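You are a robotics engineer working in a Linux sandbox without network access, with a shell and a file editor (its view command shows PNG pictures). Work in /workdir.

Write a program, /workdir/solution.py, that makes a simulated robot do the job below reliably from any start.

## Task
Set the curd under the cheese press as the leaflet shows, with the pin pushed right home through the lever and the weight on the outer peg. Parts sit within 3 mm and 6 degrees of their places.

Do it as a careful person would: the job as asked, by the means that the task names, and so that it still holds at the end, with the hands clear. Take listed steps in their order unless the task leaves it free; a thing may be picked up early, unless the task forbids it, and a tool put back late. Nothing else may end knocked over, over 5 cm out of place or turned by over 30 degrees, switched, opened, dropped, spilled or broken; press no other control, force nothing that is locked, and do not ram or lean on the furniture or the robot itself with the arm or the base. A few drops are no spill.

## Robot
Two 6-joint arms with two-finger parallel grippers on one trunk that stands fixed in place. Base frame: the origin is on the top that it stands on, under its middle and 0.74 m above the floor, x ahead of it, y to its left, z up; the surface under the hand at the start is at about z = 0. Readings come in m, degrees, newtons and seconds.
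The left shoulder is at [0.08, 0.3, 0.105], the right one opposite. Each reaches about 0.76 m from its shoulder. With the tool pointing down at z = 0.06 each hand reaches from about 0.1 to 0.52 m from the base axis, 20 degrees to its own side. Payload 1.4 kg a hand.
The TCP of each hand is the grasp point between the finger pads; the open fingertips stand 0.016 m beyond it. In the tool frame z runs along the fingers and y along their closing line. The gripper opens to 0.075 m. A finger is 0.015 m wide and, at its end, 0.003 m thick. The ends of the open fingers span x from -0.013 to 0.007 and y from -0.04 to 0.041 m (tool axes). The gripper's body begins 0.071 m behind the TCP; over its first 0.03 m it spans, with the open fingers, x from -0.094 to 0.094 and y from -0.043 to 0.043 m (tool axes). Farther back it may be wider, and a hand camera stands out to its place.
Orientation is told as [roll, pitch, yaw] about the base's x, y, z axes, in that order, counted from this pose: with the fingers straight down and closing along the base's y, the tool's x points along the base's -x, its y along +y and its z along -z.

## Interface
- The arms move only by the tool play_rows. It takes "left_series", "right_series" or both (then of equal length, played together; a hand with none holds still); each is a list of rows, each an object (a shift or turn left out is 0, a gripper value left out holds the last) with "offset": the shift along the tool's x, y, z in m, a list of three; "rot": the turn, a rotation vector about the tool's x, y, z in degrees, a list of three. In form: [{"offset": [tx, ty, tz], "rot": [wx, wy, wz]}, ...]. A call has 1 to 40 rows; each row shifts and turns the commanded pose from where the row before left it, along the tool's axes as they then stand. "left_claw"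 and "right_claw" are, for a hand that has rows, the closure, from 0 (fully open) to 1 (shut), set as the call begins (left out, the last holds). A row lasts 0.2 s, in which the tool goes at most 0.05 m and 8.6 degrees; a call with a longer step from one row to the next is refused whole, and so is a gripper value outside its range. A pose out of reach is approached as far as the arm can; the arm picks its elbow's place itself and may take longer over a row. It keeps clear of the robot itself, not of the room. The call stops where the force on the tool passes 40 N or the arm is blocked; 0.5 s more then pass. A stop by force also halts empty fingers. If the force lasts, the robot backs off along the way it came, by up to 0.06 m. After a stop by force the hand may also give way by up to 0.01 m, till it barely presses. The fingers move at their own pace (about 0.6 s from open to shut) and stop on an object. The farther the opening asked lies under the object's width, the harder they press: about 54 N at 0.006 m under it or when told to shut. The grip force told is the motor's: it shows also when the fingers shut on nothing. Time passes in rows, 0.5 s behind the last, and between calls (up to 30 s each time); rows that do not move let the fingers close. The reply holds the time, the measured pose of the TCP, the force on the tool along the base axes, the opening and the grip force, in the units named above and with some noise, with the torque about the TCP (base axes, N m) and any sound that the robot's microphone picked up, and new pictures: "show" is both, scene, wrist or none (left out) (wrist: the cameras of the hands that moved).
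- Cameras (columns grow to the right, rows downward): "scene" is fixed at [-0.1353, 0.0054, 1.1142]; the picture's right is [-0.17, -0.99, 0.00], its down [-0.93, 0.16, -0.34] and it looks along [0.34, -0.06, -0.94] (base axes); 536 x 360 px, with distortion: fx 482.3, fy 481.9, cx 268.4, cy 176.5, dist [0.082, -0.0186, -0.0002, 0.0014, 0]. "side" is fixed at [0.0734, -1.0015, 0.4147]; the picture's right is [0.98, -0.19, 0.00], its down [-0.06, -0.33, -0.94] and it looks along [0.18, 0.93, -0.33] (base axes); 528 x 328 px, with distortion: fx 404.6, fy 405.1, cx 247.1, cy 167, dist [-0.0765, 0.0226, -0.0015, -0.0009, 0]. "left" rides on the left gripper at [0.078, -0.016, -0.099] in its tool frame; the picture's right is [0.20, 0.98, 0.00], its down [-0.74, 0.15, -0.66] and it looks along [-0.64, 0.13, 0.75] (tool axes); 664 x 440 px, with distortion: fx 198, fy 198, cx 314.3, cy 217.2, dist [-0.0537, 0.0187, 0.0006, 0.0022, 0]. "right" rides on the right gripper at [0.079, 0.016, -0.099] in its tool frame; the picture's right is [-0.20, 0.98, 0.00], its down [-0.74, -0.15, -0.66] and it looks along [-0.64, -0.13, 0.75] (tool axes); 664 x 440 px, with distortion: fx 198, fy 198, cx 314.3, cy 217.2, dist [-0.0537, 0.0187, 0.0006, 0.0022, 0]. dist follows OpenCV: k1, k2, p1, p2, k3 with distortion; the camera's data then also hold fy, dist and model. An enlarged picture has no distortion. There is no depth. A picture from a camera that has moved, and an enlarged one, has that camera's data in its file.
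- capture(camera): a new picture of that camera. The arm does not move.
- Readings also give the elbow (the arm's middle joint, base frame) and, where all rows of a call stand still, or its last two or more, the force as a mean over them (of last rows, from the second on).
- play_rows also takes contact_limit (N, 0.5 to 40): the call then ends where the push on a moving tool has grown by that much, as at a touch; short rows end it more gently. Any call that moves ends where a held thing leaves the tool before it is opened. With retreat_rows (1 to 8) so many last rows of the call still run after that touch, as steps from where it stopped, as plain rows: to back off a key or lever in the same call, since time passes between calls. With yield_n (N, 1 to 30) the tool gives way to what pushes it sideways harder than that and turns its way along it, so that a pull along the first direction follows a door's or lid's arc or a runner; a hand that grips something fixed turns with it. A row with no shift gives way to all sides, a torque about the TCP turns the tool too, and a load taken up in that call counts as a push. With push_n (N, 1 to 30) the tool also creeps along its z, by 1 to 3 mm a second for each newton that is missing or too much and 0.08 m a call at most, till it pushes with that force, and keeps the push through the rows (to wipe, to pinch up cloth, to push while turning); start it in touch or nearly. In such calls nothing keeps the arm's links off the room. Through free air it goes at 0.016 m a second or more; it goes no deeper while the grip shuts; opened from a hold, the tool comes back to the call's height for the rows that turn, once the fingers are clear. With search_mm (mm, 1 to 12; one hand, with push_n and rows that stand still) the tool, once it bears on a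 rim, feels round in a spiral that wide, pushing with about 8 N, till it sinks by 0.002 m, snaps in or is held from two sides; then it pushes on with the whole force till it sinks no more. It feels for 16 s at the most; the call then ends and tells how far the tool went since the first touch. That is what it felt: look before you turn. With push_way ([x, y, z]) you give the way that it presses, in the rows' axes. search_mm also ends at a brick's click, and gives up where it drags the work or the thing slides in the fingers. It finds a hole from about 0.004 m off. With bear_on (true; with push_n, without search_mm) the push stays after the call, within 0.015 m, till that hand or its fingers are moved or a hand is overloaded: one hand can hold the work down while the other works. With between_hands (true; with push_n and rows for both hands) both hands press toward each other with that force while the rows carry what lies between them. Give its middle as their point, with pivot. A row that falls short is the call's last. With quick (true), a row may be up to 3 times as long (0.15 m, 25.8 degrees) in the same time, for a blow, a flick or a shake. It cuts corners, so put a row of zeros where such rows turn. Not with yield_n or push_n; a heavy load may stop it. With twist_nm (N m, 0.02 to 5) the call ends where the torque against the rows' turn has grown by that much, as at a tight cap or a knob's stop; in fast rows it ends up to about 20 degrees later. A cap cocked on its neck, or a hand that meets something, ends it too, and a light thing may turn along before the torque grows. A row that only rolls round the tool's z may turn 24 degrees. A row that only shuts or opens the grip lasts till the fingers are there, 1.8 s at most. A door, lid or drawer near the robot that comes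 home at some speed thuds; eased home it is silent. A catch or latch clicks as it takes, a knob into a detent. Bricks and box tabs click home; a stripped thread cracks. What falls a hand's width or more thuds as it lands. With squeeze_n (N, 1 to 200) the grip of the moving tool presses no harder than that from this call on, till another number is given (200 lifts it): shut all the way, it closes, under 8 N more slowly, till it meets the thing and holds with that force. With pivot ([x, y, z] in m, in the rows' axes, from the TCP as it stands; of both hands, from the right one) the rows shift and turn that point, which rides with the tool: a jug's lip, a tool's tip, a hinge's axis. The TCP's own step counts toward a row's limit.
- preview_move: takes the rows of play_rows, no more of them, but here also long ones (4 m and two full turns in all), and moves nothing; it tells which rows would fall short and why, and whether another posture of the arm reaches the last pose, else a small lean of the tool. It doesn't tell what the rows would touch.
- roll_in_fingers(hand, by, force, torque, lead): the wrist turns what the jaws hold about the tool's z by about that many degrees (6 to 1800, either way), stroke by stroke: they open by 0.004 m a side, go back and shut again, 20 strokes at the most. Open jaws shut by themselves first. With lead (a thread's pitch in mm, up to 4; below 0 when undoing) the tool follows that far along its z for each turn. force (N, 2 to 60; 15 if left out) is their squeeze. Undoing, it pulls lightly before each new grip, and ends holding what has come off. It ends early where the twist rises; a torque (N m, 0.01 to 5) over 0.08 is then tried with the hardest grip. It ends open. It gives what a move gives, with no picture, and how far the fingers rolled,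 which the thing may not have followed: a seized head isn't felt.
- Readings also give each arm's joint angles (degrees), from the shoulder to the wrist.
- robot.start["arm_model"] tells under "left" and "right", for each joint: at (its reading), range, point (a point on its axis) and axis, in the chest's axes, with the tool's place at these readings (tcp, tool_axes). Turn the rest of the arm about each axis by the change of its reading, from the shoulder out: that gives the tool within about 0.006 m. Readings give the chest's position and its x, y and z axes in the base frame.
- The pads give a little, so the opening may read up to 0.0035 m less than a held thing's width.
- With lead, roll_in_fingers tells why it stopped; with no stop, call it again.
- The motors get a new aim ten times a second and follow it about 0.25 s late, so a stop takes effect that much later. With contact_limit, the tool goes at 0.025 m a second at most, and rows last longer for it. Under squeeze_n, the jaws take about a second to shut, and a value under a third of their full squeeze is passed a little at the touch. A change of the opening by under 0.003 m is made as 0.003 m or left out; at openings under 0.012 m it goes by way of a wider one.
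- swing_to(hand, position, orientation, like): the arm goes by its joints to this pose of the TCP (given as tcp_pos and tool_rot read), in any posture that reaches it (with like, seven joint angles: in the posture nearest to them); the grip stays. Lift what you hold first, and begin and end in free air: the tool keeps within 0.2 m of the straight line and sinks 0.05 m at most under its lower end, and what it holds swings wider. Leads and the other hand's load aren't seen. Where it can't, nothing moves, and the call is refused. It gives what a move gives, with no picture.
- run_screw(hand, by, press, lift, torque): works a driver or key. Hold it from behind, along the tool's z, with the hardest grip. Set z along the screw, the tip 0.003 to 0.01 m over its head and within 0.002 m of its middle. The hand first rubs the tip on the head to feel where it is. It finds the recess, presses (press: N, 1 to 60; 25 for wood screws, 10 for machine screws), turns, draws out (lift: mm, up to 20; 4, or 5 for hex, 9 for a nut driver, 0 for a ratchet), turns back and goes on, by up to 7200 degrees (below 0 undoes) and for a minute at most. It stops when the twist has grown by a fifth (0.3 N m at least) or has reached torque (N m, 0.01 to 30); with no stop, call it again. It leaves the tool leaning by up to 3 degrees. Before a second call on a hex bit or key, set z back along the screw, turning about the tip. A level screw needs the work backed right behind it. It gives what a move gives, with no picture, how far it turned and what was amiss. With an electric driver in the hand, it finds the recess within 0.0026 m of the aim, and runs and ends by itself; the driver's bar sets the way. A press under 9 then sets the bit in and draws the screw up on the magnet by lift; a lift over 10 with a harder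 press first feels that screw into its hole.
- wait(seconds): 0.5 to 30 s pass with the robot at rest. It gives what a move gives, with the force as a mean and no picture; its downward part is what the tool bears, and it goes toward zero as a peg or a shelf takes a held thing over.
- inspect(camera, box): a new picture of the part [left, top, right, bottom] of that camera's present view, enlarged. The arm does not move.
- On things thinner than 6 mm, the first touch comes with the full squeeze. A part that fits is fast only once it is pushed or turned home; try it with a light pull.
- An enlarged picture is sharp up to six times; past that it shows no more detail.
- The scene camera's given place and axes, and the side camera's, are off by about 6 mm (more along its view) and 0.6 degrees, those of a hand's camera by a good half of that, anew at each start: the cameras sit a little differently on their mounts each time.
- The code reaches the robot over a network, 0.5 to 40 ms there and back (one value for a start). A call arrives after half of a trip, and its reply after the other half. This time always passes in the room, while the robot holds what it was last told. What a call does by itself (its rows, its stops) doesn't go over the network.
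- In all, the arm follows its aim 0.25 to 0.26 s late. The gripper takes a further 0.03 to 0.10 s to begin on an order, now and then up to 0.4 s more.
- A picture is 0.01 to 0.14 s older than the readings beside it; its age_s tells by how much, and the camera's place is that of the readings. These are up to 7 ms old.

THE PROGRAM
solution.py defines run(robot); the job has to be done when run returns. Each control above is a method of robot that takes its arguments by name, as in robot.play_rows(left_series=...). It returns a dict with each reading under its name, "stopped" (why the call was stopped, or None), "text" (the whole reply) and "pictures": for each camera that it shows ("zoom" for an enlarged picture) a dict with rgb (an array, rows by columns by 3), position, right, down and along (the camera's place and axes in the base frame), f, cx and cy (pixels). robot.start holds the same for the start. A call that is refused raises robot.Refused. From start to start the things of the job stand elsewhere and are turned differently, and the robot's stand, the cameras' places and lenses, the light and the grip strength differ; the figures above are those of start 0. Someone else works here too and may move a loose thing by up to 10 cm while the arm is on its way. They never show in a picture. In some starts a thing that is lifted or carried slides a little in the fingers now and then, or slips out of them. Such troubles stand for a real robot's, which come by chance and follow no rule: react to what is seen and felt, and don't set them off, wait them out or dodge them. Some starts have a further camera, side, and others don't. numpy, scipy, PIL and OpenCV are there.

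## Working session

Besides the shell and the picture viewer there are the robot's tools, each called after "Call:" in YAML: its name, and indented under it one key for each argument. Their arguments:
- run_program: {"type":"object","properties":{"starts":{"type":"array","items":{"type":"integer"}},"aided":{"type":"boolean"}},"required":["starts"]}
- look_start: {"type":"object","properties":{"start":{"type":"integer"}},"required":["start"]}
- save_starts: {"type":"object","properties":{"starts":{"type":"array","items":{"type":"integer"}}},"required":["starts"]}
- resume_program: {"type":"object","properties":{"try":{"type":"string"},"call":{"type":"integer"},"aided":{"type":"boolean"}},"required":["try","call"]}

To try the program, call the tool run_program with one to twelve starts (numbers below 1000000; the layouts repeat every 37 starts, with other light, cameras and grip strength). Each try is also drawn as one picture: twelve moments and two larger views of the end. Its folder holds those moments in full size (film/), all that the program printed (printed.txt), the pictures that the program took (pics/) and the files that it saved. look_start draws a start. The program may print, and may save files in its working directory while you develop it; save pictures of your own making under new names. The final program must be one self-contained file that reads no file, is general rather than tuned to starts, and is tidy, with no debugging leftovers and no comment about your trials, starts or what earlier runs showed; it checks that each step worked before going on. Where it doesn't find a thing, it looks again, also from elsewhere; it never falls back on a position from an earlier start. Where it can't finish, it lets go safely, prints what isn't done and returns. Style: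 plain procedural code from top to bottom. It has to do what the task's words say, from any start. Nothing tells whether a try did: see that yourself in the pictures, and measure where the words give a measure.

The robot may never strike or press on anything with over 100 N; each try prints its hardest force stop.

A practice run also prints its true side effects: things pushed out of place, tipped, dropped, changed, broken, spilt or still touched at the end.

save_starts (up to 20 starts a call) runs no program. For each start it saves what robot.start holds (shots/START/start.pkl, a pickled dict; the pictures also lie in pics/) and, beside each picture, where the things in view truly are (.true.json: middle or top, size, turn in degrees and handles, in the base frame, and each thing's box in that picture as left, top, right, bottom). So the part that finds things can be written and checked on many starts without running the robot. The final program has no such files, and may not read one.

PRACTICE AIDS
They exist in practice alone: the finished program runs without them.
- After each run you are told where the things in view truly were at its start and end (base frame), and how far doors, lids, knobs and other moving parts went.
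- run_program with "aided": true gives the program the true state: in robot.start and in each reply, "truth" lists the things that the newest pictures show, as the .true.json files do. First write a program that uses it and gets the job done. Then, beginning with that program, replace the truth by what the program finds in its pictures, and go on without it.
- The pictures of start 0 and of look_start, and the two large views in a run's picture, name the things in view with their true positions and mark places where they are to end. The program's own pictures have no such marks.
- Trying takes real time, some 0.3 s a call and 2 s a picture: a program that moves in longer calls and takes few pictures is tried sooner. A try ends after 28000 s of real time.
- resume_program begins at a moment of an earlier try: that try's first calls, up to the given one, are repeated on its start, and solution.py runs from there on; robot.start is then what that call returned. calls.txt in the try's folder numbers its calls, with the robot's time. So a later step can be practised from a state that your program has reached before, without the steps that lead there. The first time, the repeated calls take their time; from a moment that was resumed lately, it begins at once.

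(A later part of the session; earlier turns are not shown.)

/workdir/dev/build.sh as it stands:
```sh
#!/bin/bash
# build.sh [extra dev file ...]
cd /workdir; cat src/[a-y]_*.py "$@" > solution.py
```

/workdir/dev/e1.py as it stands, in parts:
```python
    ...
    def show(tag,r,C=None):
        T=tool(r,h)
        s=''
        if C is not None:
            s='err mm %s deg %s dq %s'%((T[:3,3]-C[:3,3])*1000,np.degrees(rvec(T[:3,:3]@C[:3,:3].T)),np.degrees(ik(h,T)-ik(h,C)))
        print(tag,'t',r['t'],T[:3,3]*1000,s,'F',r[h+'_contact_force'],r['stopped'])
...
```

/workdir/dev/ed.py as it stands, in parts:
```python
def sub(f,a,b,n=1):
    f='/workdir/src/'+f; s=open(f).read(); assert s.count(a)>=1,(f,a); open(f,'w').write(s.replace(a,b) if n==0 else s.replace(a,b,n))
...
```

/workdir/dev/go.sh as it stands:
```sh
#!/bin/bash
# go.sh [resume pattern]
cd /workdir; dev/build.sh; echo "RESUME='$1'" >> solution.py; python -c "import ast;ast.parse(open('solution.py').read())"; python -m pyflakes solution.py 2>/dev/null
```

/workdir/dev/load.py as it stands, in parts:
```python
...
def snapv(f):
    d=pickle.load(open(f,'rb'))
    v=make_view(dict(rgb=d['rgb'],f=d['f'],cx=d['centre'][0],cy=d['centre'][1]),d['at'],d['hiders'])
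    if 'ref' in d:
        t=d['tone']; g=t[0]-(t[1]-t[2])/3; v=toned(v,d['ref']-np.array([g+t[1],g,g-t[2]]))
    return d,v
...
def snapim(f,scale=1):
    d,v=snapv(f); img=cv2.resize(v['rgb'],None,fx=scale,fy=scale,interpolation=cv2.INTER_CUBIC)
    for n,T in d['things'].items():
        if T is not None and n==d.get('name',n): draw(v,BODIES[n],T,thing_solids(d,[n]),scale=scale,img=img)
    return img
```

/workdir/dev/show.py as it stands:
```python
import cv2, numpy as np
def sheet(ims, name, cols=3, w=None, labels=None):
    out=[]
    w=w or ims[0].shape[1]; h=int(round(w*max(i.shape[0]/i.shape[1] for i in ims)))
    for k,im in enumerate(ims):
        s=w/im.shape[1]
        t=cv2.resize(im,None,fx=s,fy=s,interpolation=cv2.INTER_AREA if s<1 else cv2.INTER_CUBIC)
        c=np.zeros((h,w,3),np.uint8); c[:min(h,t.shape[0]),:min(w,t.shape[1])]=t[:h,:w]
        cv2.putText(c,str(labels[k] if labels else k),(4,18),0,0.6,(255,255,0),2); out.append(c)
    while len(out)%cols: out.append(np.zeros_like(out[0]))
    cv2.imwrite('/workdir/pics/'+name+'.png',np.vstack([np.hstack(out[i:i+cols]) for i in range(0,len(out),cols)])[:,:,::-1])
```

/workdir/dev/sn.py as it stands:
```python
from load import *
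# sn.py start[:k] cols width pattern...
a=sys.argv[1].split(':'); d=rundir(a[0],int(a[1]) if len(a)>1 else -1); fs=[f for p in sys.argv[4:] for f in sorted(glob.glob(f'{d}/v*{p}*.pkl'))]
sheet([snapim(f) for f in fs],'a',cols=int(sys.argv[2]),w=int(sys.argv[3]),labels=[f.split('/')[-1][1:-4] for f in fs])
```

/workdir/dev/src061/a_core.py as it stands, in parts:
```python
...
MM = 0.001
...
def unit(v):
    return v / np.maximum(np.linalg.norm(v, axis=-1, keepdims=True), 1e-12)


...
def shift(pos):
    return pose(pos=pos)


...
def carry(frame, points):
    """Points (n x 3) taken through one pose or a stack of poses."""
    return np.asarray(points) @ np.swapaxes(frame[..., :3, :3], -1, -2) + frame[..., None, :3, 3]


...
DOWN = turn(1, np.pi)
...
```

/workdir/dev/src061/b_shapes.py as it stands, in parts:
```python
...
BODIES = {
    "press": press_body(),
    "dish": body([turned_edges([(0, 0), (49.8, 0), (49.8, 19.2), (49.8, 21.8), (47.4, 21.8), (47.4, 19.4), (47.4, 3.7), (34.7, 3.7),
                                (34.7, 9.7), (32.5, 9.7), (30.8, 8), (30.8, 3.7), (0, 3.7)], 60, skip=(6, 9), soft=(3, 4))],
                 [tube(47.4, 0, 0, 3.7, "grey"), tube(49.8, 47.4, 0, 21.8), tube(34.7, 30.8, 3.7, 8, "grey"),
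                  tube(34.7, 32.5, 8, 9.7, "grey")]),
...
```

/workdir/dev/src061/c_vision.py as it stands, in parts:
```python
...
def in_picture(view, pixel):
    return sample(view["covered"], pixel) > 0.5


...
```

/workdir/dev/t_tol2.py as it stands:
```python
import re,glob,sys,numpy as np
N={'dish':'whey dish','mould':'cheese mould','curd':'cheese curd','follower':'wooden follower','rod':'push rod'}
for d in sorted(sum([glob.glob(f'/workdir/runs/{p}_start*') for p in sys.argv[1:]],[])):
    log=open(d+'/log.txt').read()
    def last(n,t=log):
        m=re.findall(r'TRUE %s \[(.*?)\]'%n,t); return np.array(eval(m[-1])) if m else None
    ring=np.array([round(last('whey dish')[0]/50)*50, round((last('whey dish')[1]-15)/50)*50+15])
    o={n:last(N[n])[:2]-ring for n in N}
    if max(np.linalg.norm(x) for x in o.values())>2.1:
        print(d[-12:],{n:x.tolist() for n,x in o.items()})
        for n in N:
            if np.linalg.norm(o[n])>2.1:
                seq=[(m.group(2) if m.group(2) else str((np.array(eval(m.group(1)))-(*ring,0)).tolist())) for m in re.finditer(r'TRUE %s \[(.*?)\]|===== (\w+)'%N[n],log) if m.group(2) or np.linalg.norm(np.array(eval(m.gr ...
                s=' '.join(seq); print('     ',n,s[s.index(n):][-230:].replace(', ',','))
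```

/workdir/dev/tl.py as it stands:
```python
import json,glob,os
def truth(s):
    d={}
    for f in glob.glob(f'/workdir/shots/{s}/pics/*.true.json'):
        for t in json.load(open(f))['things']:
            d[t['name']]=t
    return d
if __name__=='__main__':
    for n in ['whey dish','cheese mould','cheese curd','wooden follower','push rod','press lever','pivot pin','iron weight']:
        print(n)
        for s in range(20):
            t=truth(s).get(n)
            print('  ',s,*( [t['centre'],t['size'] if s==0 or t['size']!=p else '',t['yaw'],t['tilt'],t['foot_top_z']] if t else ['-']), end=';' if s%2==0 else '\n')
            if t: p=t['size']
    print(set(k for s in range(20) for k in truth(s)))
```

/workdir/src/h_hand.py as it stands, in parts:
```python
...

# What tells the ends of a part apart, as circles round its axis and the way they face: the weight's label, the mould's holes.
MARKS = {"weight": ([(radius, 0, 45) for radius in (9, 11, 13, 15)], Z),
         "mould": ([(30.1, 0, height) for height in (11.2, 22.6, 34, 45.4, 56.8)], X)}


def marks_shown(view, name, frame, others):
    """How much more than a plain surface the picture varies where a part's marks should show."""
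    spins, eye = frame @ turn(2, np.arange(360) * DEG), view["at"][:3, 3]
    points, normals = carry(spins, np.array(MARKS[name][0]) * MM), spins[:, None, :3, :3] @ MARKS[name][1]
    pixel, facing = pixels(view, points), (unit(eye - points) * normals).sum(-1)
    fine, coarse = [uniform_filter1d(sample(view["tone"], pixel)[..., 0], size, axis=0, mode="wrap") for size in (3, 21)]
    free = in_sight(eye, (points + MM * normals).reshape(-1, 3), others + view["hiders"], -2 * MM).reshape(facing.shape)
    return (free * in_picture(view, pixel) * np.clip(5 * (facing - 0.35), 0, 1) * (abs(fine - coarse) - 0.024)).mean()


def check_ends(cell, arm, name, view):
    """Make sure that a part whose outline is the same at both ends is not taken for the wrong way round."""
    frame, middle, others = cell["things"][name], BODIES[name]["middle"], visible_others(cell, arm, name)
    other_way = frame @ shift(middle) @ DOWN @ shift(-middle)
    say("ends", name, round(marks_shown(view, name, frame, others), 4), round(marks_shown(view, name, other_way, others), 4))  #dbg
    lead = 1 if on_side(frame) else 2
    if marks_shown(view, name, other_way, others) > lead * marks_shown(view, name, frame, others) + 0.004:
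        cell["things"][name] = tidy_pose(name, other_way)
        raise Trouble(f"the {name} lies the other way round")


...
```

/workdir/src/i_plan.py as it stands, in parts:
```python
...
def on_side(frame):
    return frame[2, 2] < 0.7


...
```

```bash
cd /workdir/dev; export OMP_NUM_THREADS=1 OPENBLAS_NUM_THREADS=1; python t_tol2.py 063; grep "TRUE cheese curd" ../runs/063_start239/log.txt | tail -1; for s in 241 243; do echo "--- $s"; grep -v "ripening\|misfit\|^\[v\|^press\|^checkpoint" ../runs/063_start$s/log.txt | grep -B14 -A8 "^TROUBLE" | cut -c1-150; done | head -130
```

```text
063_start235 {'dish': [1, 1], 'mould': [1, 1], 'curd': [-1, 0], 'follower': [1, 2], 'rod': [1, 1]}
      follower follower [0,4,146] [0,0,123] [1,1,115] [2,1,92] [2,1,89] [2,1,90] rod [1,2,90] lever lever pin weight
063_start236 {'dish': [0, -1], 'mould': [1, -1], 'curd': [2, -2], 'follower': [1, 0], 'rod': [0, 0]}
      curd curd [-2,1,153] [-2,2,130] [-1,0,122] [0,1,123] [0,0,91] [-1,1,87] [2,-2,48] follower follower follower rod lever lever lever pin weight
063_start241 {'dish': [0, 0], 'mould': [1, 1], 'curd': [2, 1], 'follower': [0, 0], 'rod': [0, 0]}
      curd curd curd [0,0,153] [2,2,134] [0,0,123] [1,0,123] [1,-1,124] [1,1,124] [1,3,87] [2,1,85] [2,1,48] follower rod lever pin weight
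TRUE cheese curd [300, 16, 48] 0
--- 241
===== curd
choose curd [4.77 5.08] 6.58 right None
TEXT 131 play_rows ["left hand out of reach, approached as far as the arm can: row 7 (row 7: the arm can't take that pose from this posture; short by 
plan right 5.08 15 [78. 43. 62. 40. -2.  5.] vetoes 0
TRUE cheese curd [183, 306, 24] 0
TRUE cheese curd [183, 311, 24] 0
look curd 0.16 [-1.2 15.5 15.   6.5 -0.9 -0.1] [173.7 251.3  38.7]
TRUE cheese curd [184, 315, 24] 0
search near curd 0.92
plan right 1.06 12 [ 80.  40.  86. -10.   1.   5.] vetoes 2
TRUE cheese curd [185, 328, 24] 0
TEXT 144 play_rows ['right hand out of reach, approached as far as the arm can: row 6 (row 6: the arm would meet the other arm; short by 0.015 m and 1
TEXT 145 play_rows ['right hand out of reach, approached as far as the arm can: row 1 (row 1: the arm would meet the other arm; short by 0.008 m and 0
TEXT 146 play_rows ['right hand out of reach, approached as far as the arm can: row 1 (row 1: the arm would meet the other arm; short by 0.008 m and 0
TROUBLE the right arm does not get where it should 
===== curd
choose curd [4.67 1.06] 6.17 left None
plan left 4.67 21 [ 49.  -5. 139.  68.  19. -36.] vetoes 0
look curd 0.9 [-2.   8.7  2.7 -5.9  0.9  0.6] [182.2 325.1  26.2]
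plan left 4.05 20 [ 46.  -5. 136.  69.  15. -32.] vetoes 0
settle [ 0.22 -0.57  0.08  0.01 -0.24 -0.23] 2
look curd 0.93 [-1.5  1.2 -0.7  2.1  1.6 -0.2] [181.4 325.4  25.5]
plan left 4.13 20 [ 46.  -7. 137.  69.  14. -38.] vetoes 0
--- 243
ends weight 0.014 0.0
plan right 5.68 15 [ 50. -29. 150.  47.  26.  62.] vetoes 0
settle [ 0.79 -0.48 -0.4  -0.19  0.05  0.5 ] 1
look weight 0.86 [ 0.  -0.4  0.2 -0.2  0.3 -0. ] [ 197.2 -196.5   22.5]
ends weight 0.0016 0.0
plan right 5.7 15 [ 50. -29. 150.  47.  25.  62.] vetoes 0
settle [-0.11 -0.25  0.58  0.04  0.1  -0.29] 2
feel [ 0.5  0.2 -0.9  0.3  0.2  0.1] [0.9 2.6 0.5]
closed weight 0.0445 [ 0.6  0.4 -0.7  0.1 -0.3  0.1]
TRUE iron weight [196, -197, 59] 1
grip weight 0.97 0.97 [ 0.1  0.2 -0.2  0.1  0.2 -0. ] 0.0445
plan right 2.93 0 [ 51.  -9. 100.  60.   2.   7.] vetoes 0
TRUE iron weight [164, -151, 23] 90
TEXT 393 play_rows ['stopped in row 6 (right hand): the held thing left the tool; the commanded pose is now the measured one']
TROUBLE stopped in row 6 (right hand): the held thing left the tool; the commanded pose is now the measured one 
TRUE iron weight [164, -150, 23] 90
placed weight False 0.24 [ 15.1 -13.    6.8  -0.8  -6.4  -0.1]
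placed weight False 0.28 [  6.3 -13.    6.9  -0.3  -1.1   0. ]
placed pin True 0.95 [-0.3  1.4 -0.6  1.5 -0.7 -0. ]
seated pin [0.6 1.5 1.7]
===== weight
survey {'leaflet': 0.85, 'cheeses': 0.72, 'dish': 0.74, 'curd': 0.89, 'lever': 0.73, 'follower': 0.83, 'pin': 0.8, 'slate': 0.86, 'weight': 0.72, 'mou
choose weight [3.37 5.43] 6.93 right None
--
TRUE iron weight [249, -60, 197] 174
feel [ -4.4   0.6 -12.2  -2.6   2.    1.4] [ 0.7 -0.8 11.1]
TRUE whey dish [251, 65, 31] 0
TRUE push rod [250, 66, 115] 1
feel [ -4.1   0.5 -10.3  -1.6   1.6   1.3] [-1.  -6.6 12.3]
grip weight 0.84 0.84 [-0.2 -0.   0.1 -0.  -0.2  0. ] 0.0437
inside weight [10.7  4.9  2.5]
TRUE cheese curd [251, 66, 48] 1
TRUE wooden follower [249, 66, 90] 1
TRUE push rod [248, 65, 116] 1
TRUE press lever [248, 47, 158] 2
TRUE iron weight [243, -58, 198] 180
  swung 0.11 0.26 [-0.1 -0.1 -0.4  2.1 -0.1 -1.8]
host lever 0.26 [-0.1 -0.1 -0.4  2.1 -0.1 -1.8]
TROUBLE the lever is no longer in its place 
TRUE whey dish [250, 65, 31] 0
TRUE push rod [248, 66, 116] 1
TRUE press lever [248, 47, 157] 2
TRUE iron weight [243, -57, 198] 179
plan right -0.7 327 [-16.  10. 120.  59.  -8.  44.] vetoes 0
TRUE push rod [249, 66, 116] 0
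TRUE press lever [248, 47, 158] 0
TRUE pivot pin [242, 155, 149] 10
TRUE iron weight [292, -330, 50] 95
grip weight 0.87 0.87 [ 0.2  0.1 -0.2 -0.   0.2  0.1] 0.0437
TRUE iron weight [292, -315, 35] 91
TRUE iron weight [293, -314, 34] 91
settle [ 0.82 -0.06  0.47  0.27 -0.13  0.27] 2
TRUE iron weight [294, -314, 23] 91
feel [-0.4 -0.3 -0.9 -0.   0.2  0.5] [-2.1  1.4 -2.7]
TRUE iron weight [293, -315, 23] 90
placed pin True 0.91 [-1.1  2.  -1.1  2.  -0.3 -0. ]
seated pin [1.1 2.3 2.1]
===== weight
choose weight [-inf 5.41] 7.91 right None
look weight 0.87 [ 0.4 -2.2 -0.4  0.1  0.   0. ] [ 290.7 -317.3   22.5]
ends weight 0.0 0.0273
TROUBLE the weight lies the other way round 
===== weight
choose weight [1.11 5.44] 7.94 right None
look weight 0.91 [-0.1  0.3 -0.3 -0.1 -0.1 -0.1] [ 290.6 -317.    22.2]
ends weight 0.0246 0.0
plan right 5.43 11 [  19.   -9.  143.   44.   19. -100.] vetoes 0
look weight 0.91 [-0.4  1.1  0.6 -0.1 -0.   0.3] [ 290.2 -316.    22.8]
ends weight 0.0 0.0
plan right 5.39 11 [  19.   -9.  143.   44.   19. -100.] vetoes 0
```

```bash
cd /workdir/dev; grep -v "ripening\|misfit\|^press\|^checkpoint" ../runs/063_start243/log.txt | sed -n '/TROUBLE stopped/,/^inside weight/p' | grep -v "^TRUE" | cut -c1-130 | tail -32; ls ../runs/063_start243 | grep look_weight | tr '\n' ' '
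```

```text
[v109_look_weight]
ends weight 0.0 0.0017
plan right 5.43 10 [ 36.  -3. 134.  57. -10.  49.] vetoes 0
look weight 0.86 [-2.2 -0.9  0.4  0.1  0.6 -0.3] [ 160.1 -151.5   22.9]
[v110_look_weight]
ends weight 0.0 0.0
plan right 5.36 10 [ 35.  -3. 134.  58. -10.  49.] vetoes 0
settle [ 1.1   0.31 -0.16  0.2  -0.16 -0.21] 1
look weight 0.86 [-0.2  0.7 -0.1 -0.  -0.1  0.2] [ 160.  -150.7   22.8]
[v111_look_weight]
ends weight 0.0 0.0
plan right 5.38 10 [ 36.  -3. 134.  58. -10.  49.] vetoes 0
settle [-0.42 -0.07  0.07 -0.19 -0.1   0.31] 2
feel [ 0.2 -0.9 -0.2 -0.1 -0.  -0.3] [ 1.8 -0.7  0.9]
closed weight 0.0437 [ 0.6 -0.6  0.2 -0.1  0.1 -0.4]
[v112_grip_weight]
grip weight 0.84 0.84 [-0.2  0.3  0.4  0.  -0.2 -0. ] 0.0437
plan right 2.57 0 [ 69. -40. 151.  -7.  38.  10.] vetoes 0
[v113_grip_weight]
grip weight 0.86 0.86 [-0.1 -0.1  0.1  0.   0.  -0. ] 0.0437
[v114_press]
  swung 0.71 0.71 [ 0.1 -0.7  0.4  0.5 -0.  -0. ]
host lever 0.71 [-0.  -0.7  0.2  0.5  0.  -0. ]
[v115_host_lever]
[v116_grip_weight]
grip weight 0.88 0.88 [ 0.  0. -0.  0. -0. -0.] 0.0437
settle [-0.49  0.   -0.66 -0.28  0.09  0.08] 4
feel [ -3.7  -2.5 -13.6  -2.6   1.2   1. ] [-1.8 -1.6  2.7]
feel [ -2.6  -2.9 -12.4  -3.3   1.7   0.5] [-0.5 -0.5  6.4]
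[v117_grip_weight]
grip weight 0.87 0.87 [-0. -0.  0. -0. -0.  0.] 0.0437
inside weight [12.6  5.2  3.7]
v099_look_weight.pkl v100_look_weight.pkl v109_look_weight.pkl v110_look_weight.pkl v111_look_weight.pkl v135_look_weight.pkl v136_look_weight.pkl v137_look_weight.pkl v138_look_weight.pkl 
```

```bash
cd /workdir/dev; export OMP_NUM_THREADS=1 OPENBLAS_NUM_THREADS=1; python sn.py 243 3 480 109_ 110_ 112_ 113_ 116_ 135_
```

```text
(no output)
```

View /workdir/pics/a.png

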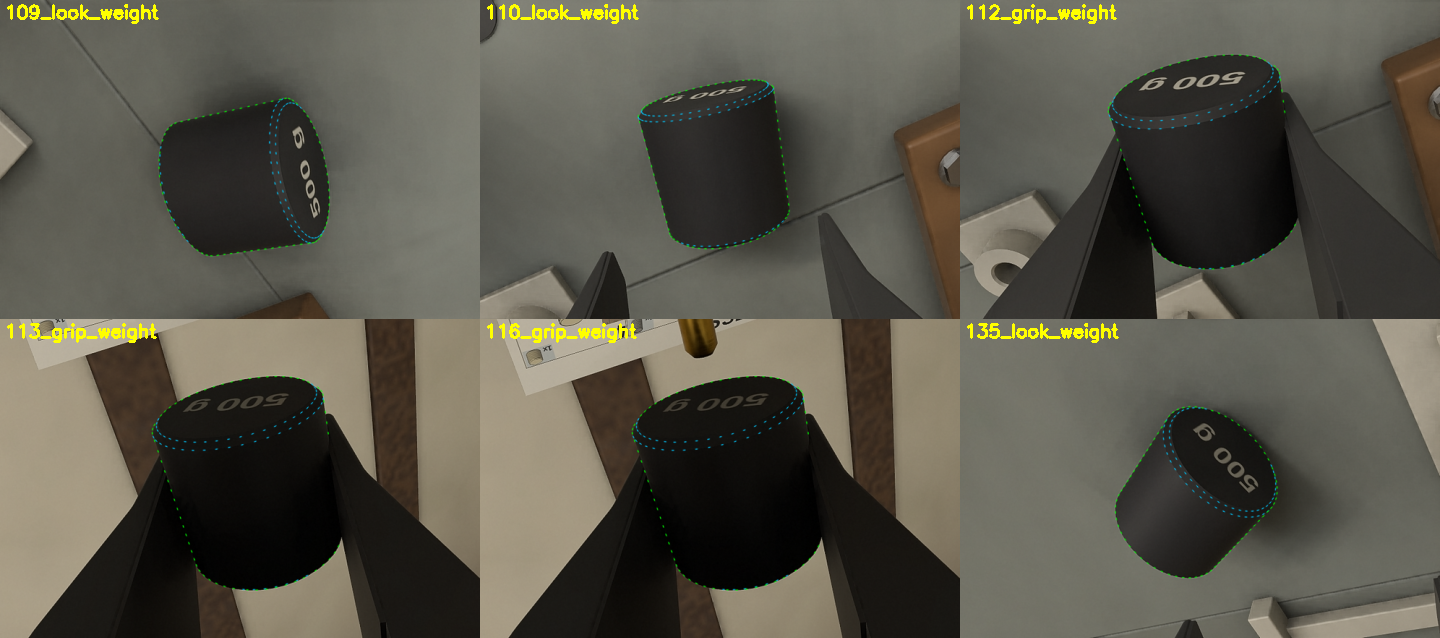

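```bash
cd /workdir/dev; python - <<'E'
from ed import *
sub('h_hand.py','''# What tells the ends of a part apart, as circles round its axis and the way they face: the weight's label, the mould's holes.
MARKS = {"weight": ([(radius, 0, 45) for radius in (9, 11, 13, 15)], Z),
         "mould": ([(30.1, 0, height) for height in (11.2, 22.6, 34, 45.4, 56.8)], X)}
''','''# What tells the ends of a part apart: the weight's label, the mould's holes.
# Given are circles round its axis, the way they face, and the cosine of the greatest slant at which they show.
MARKS = {"weight": ([(radius, 0, 45) for radius in (9, 11, 13, 15)], Z, 0.15),
         "mould": ([(30.1, 0, height) for height in (11.2, 22.6, 34, 45.4, 56.8)], X, 0.35)}
''')
sub('h_hand.py','''    points, normals = carry(spins, np.array(MARKS[name][0]) * MM), spins[:, None, :3, :3] @ MARKS[name][1]
''','''    circles, normal, least = MARKS[name]
    points, normals = carry(spins, np.array(circles) * MM), spins[:, None, :3, :3] @ normal
''')
sub('h_hand.py','(facing - 0.35)','(facing - least)')
E
cat > t_end4.py <<'E'
from load import *
import re
for d in sorted(glob.glob('/workdir/runs/0[3-6]*_start*')):
    for f in sorted(glob.glob(d+'/v*_look_weight.pkl')):
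        try: dd,v=snapv(f)
        except Exception as e: continue
        if 'tone' not in v: continue
        fr=dd['things']['weight']; mid=BODIES['weight']['middle']; ot=fr@shift(mid)@DOWN@shift(-mid)
        a,b=marks_shown(v,'weight',fr,[]),marks_shown(v,'weight',ot,[])
        face=unit(v['at'][:3,3]-carry(fr,[[0,0,0.045]])[0])@fr[:3,2]
        if abs(fr[2,2])<0.7 or b>a: print(f[14:-16], round(fr[2,2],1), round(face,2), round(a,4), round(b,4), 'FLIP' if b>(1 if fr[2,2]<0.7 else 2)*a+0.004 else '')
E
export OMP_NUM_THREADS=1 OPENBLAS_NUM_THREADS=1; python t_end4.py | tail -50
```

```text
039_start31/v154 -0.0 -0.01 0.0 0.0 
039_start31/v156 0.0 -0.01 0.0 0.0 
039_start31/v158 -0.0 -0.11 0.0 0.0 
039_start31/v160 -0.1 -0.1 0.0 0.0 
041_start62/v102 1.0 0.59 -0.0185 0.0 FLIP
050_start151/v094 1.0 0.24 -0.0058 0.0 FLIP
050_start151/v095 1.0 0.22 -0.0048 0.0 FLIP
050_start166/v149 1.0 0.19 -0.0002 0.0 
051_start149/v101 1.0 0.46 -0.0185 0.0 FLIP
052_start187/v132 -0.0 -0.55 0.0 0.0175 FLIP
052_start187/v133 -0.0 -0.6 0.0 0.0236 FLIP
052_start187/v165 -0.0 -0.25 0.0 0.0 
052_start187/v166 -0.0 -0.33 0.0 0.0 
052_start187/v198 0.0 -0.18 0.0 0.0 
052_start187/v199 0.0 -0.26 0.0 0.0 
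052_start187/v240 -0.0 -0.55 0.0 0.0181 FLIP
052_start187/v241 -0.0 -0.61 0.0 0.0224 FLIP
052_start187/v261 -0.0 -0.54 0.0 0.0212 FLIP
052_start187/v262 -0.0 -0.6 0.0 0.0277 FLIP
052_start187/v298 0.0 -0.18 0.0 0.0 
052_start187/v299 0.0 -0.25 0.0 0.0 
052_start187/v340 0.0 -0.07 0.0 0.0 
052_start187/v341 0.0 -0.13 0.0 0.0 
052_start187/v382 0.0 -0.05 0.0 0.0 
052_start187/v383 0.0 -0.14 0.0 0.0 
052_start187/v417 0.0 0.16 -0.0007 0.0 
052_start187/v418 0.0 0.08 0.0 0.0 
052_start188/v091 1.0 0.26 -0.0078 0.0 FLIP
052_start188/v092 1.0 0.24 -0.0064 0.0 FLIP
053_start187/v001 -0.0 -0.76 0.0 0.0344 FLIP
053_start187/v002 -0.0 0.62 0.0383 0.0 
053_start187/v003 -0.0 -0.24 0.0 0.0 
053_start187/v004 -0.0 -0.31 0.0 0.0 
054_start187/v001 0.0 0.17 -0.0023 0.0 
054_start187/v002 0.0 0.17 -0.0022 0.0 
054_start187/v003 0.0 0.09 0.0 0.0 
054_start187/v004 -0.0 0.02 0.0 0.0 
060_start94/v132 0.0 -0.7 0.0 -0.0191 
060_start94/v133 0.0 -0.35 0.0 0.0 
060_start94/v134 0.0 -0.42 0.0 -0.0024 
061_start225/v092 1.0 0.25 -0.0055 0.0 FLIP
061_start225/v093 1.0 0.18 -0.0022 0.0 FLIP
063_start243/v109 -0.0 -0.54 0.0 0.0103 FLIP
063_start243/v110 -0.0 -0.39 0.0 -0.0008 
063_start243/v111 -0.0 -0.46 0.0 -0.0007 
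063_start243/v135 -0.0 -0.71 0.0 0.0273 FLIP
063_start243/v136 -0.0 0.58 0.0246 0.0 
063_start243/v137 -0.0 -0.24 0.0 0.0 
063_start243/v138 -0.0 -0.31 0.0 0.0 
063_start268/v092 1.0 0.44 -0.0217 0.0 FLIP
```

```bash
cd /workdir/dev; cat > t_end5.py <<'E'
from load import *
fs=['050_start151/v094','061_start225/v092','063_start268/v092','051_start149/v101','063_start243/v110','063_start243/v109']
sheet([snapim(f'/workdir/runs/{f}_look_weight.pkl') for f in fs],'a',cols=3,w=480)
E
export OMP_NUM_THREADS=1 OPENBLAS_NUM_THREADS=1; python t_end5.py
```

```text
(no output)
```

View /workdir/pics/a.png

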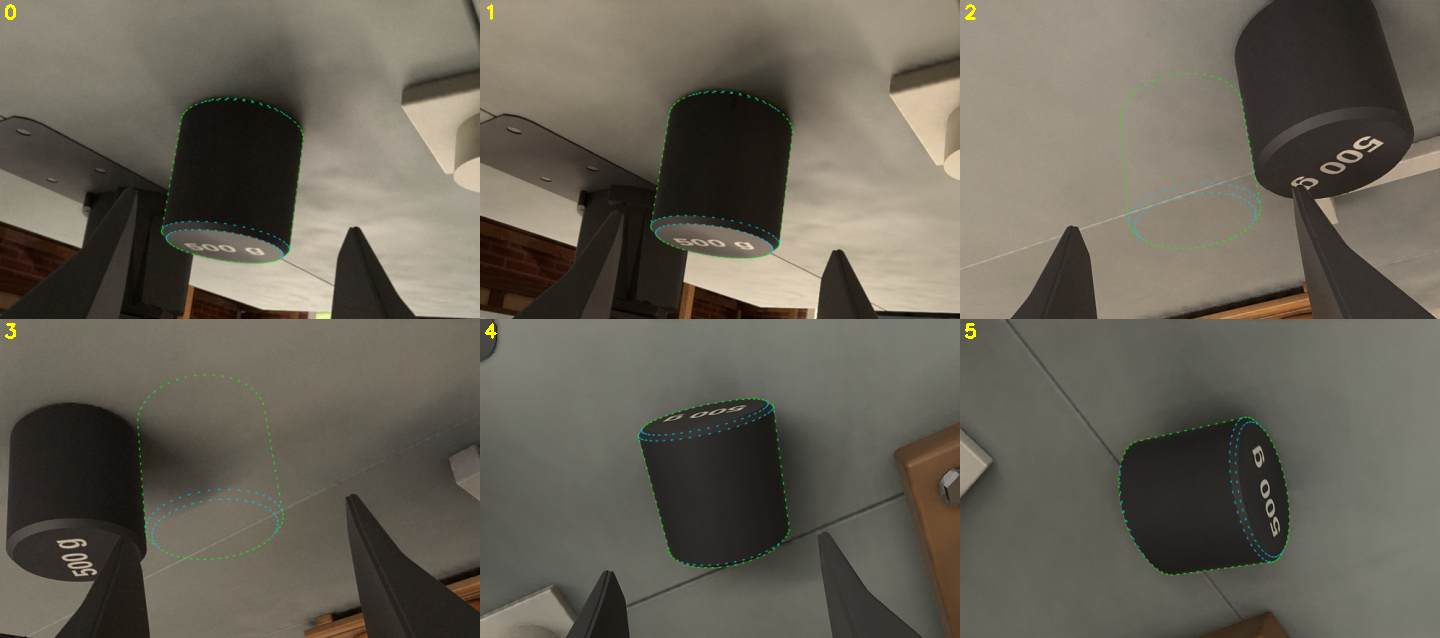

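```bash
cd /workdir/dev; python - <<'E'
from ed import *
sub('h_hand.py','''    return (free * in_picture(view, pixel) * np.clip(5 * (facing - least), 0, 1) * (abs(fine - coarse) - 0.024)).mean()
''','''    beyond_plain = np.clip(5 * (facing - least), 0, 1) * abs(fine - coarse) - np.clip(5 * (facing - 0.35), 0, 1) * 0.024
    return (free * in_picture(view, pixel) * beyond_plain).mean()
''')
sub('h_hand.py','''    lead = 1 if on_side(frame) else 2
    if marks_shown(view, name, other_way, others) > lead * marks_shown(view, name, frame, others) + 0.004:
''','''    if marks_shown(view, name, other_way, others) > marks_shown(view, name, frame, others) + (0.004 if on_side(frame) else 0.012):
''')
E
sed -i "s/b>(1 if fr\[2,2\]<0.7 else 2)\*a+0.004/b>a+(0.004 if fr[2,2]<0.7 else 0.012)/" t_end4.py; export OMP_NUM_THREADS=1 OPENBLAS_NUM_THREADS=1; python t_end4.py | awk '$4!=0 || $5!=0' | tail -40
```

```text
035_start81/v131 -0.0 -0.39 0.0 0.0002 
035_start81/v132 -0.0 -0.46 0.0 0.0012 
035_start84/v174 1.0 0.43 -0.0003 0.0 
039_start31/v105 1.0 0.94 -0.0205 0.0 FLIP
039_start31/v112 0.9 0.95 -0.0166 0.0 FLIP
039_start31/v127 -0.1 -0.83 0.0 -0.0217 
039_start31/v149 -0.1 0.6 -0.0215 0.0 FLIP
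041_start62/v102 1.0 0.59 -0.0185 0.0 FLIP
051_start149/v101 1.0 0.46 -0.0074 0.0 
052_start187/v132 -0.0 -0.55 0.0 0.0398 FLIP
052_start187/v133 -0.0 -0.6 0.0 0.0428 FLIP
052_start187/v240 -0.0 -0.55 0.0 0.0403 FLIP
052_start187/v241 -0.0 -0.61 0.0 0.0409 FLIP
052_start187/v261 -0.0 -0.54 0.0 0.0434 FLIP
052_start187/v262 -0.0 -0.6 0.0 0.0466 FLIP
052_start187/v417 0.0 0.16 0.0003 0.0 
053_start187/v001 -0.0 -0.76 0.0 0.0344 FLIP
053_start187/v002 -0.0 0.62 0.0383 0.0 
054_start187/v001 0.0 0.17 0.0007 0.0 
054_start187/v002 0.0 0.17 0.0006 0.0 
060_start94/v132 0.0 -0.7 0.0 -0.0191 
060_start94/v134 0.0 -0.42 0.0 0.0003 
063_start243/v109 -0.0 -0.54 0.0 0.0291 FLIP
063_start243/v110 -0.0 -0.39 0.0 0.0012 
063_start243/v111 -0.0 -0.46 0.0 0.0082 FLIP
063_start243/v135 -0.0 -0.71 0.0 0.0273 FLIP
063_start243/v136 -0.0 0.58 0.0246 0.0 
063_start268/v092 1.0 0.44 -0.0084 0.0 
```

```bash
cd /workdir/dev; ./go.sh
```

```text
(no output)
```

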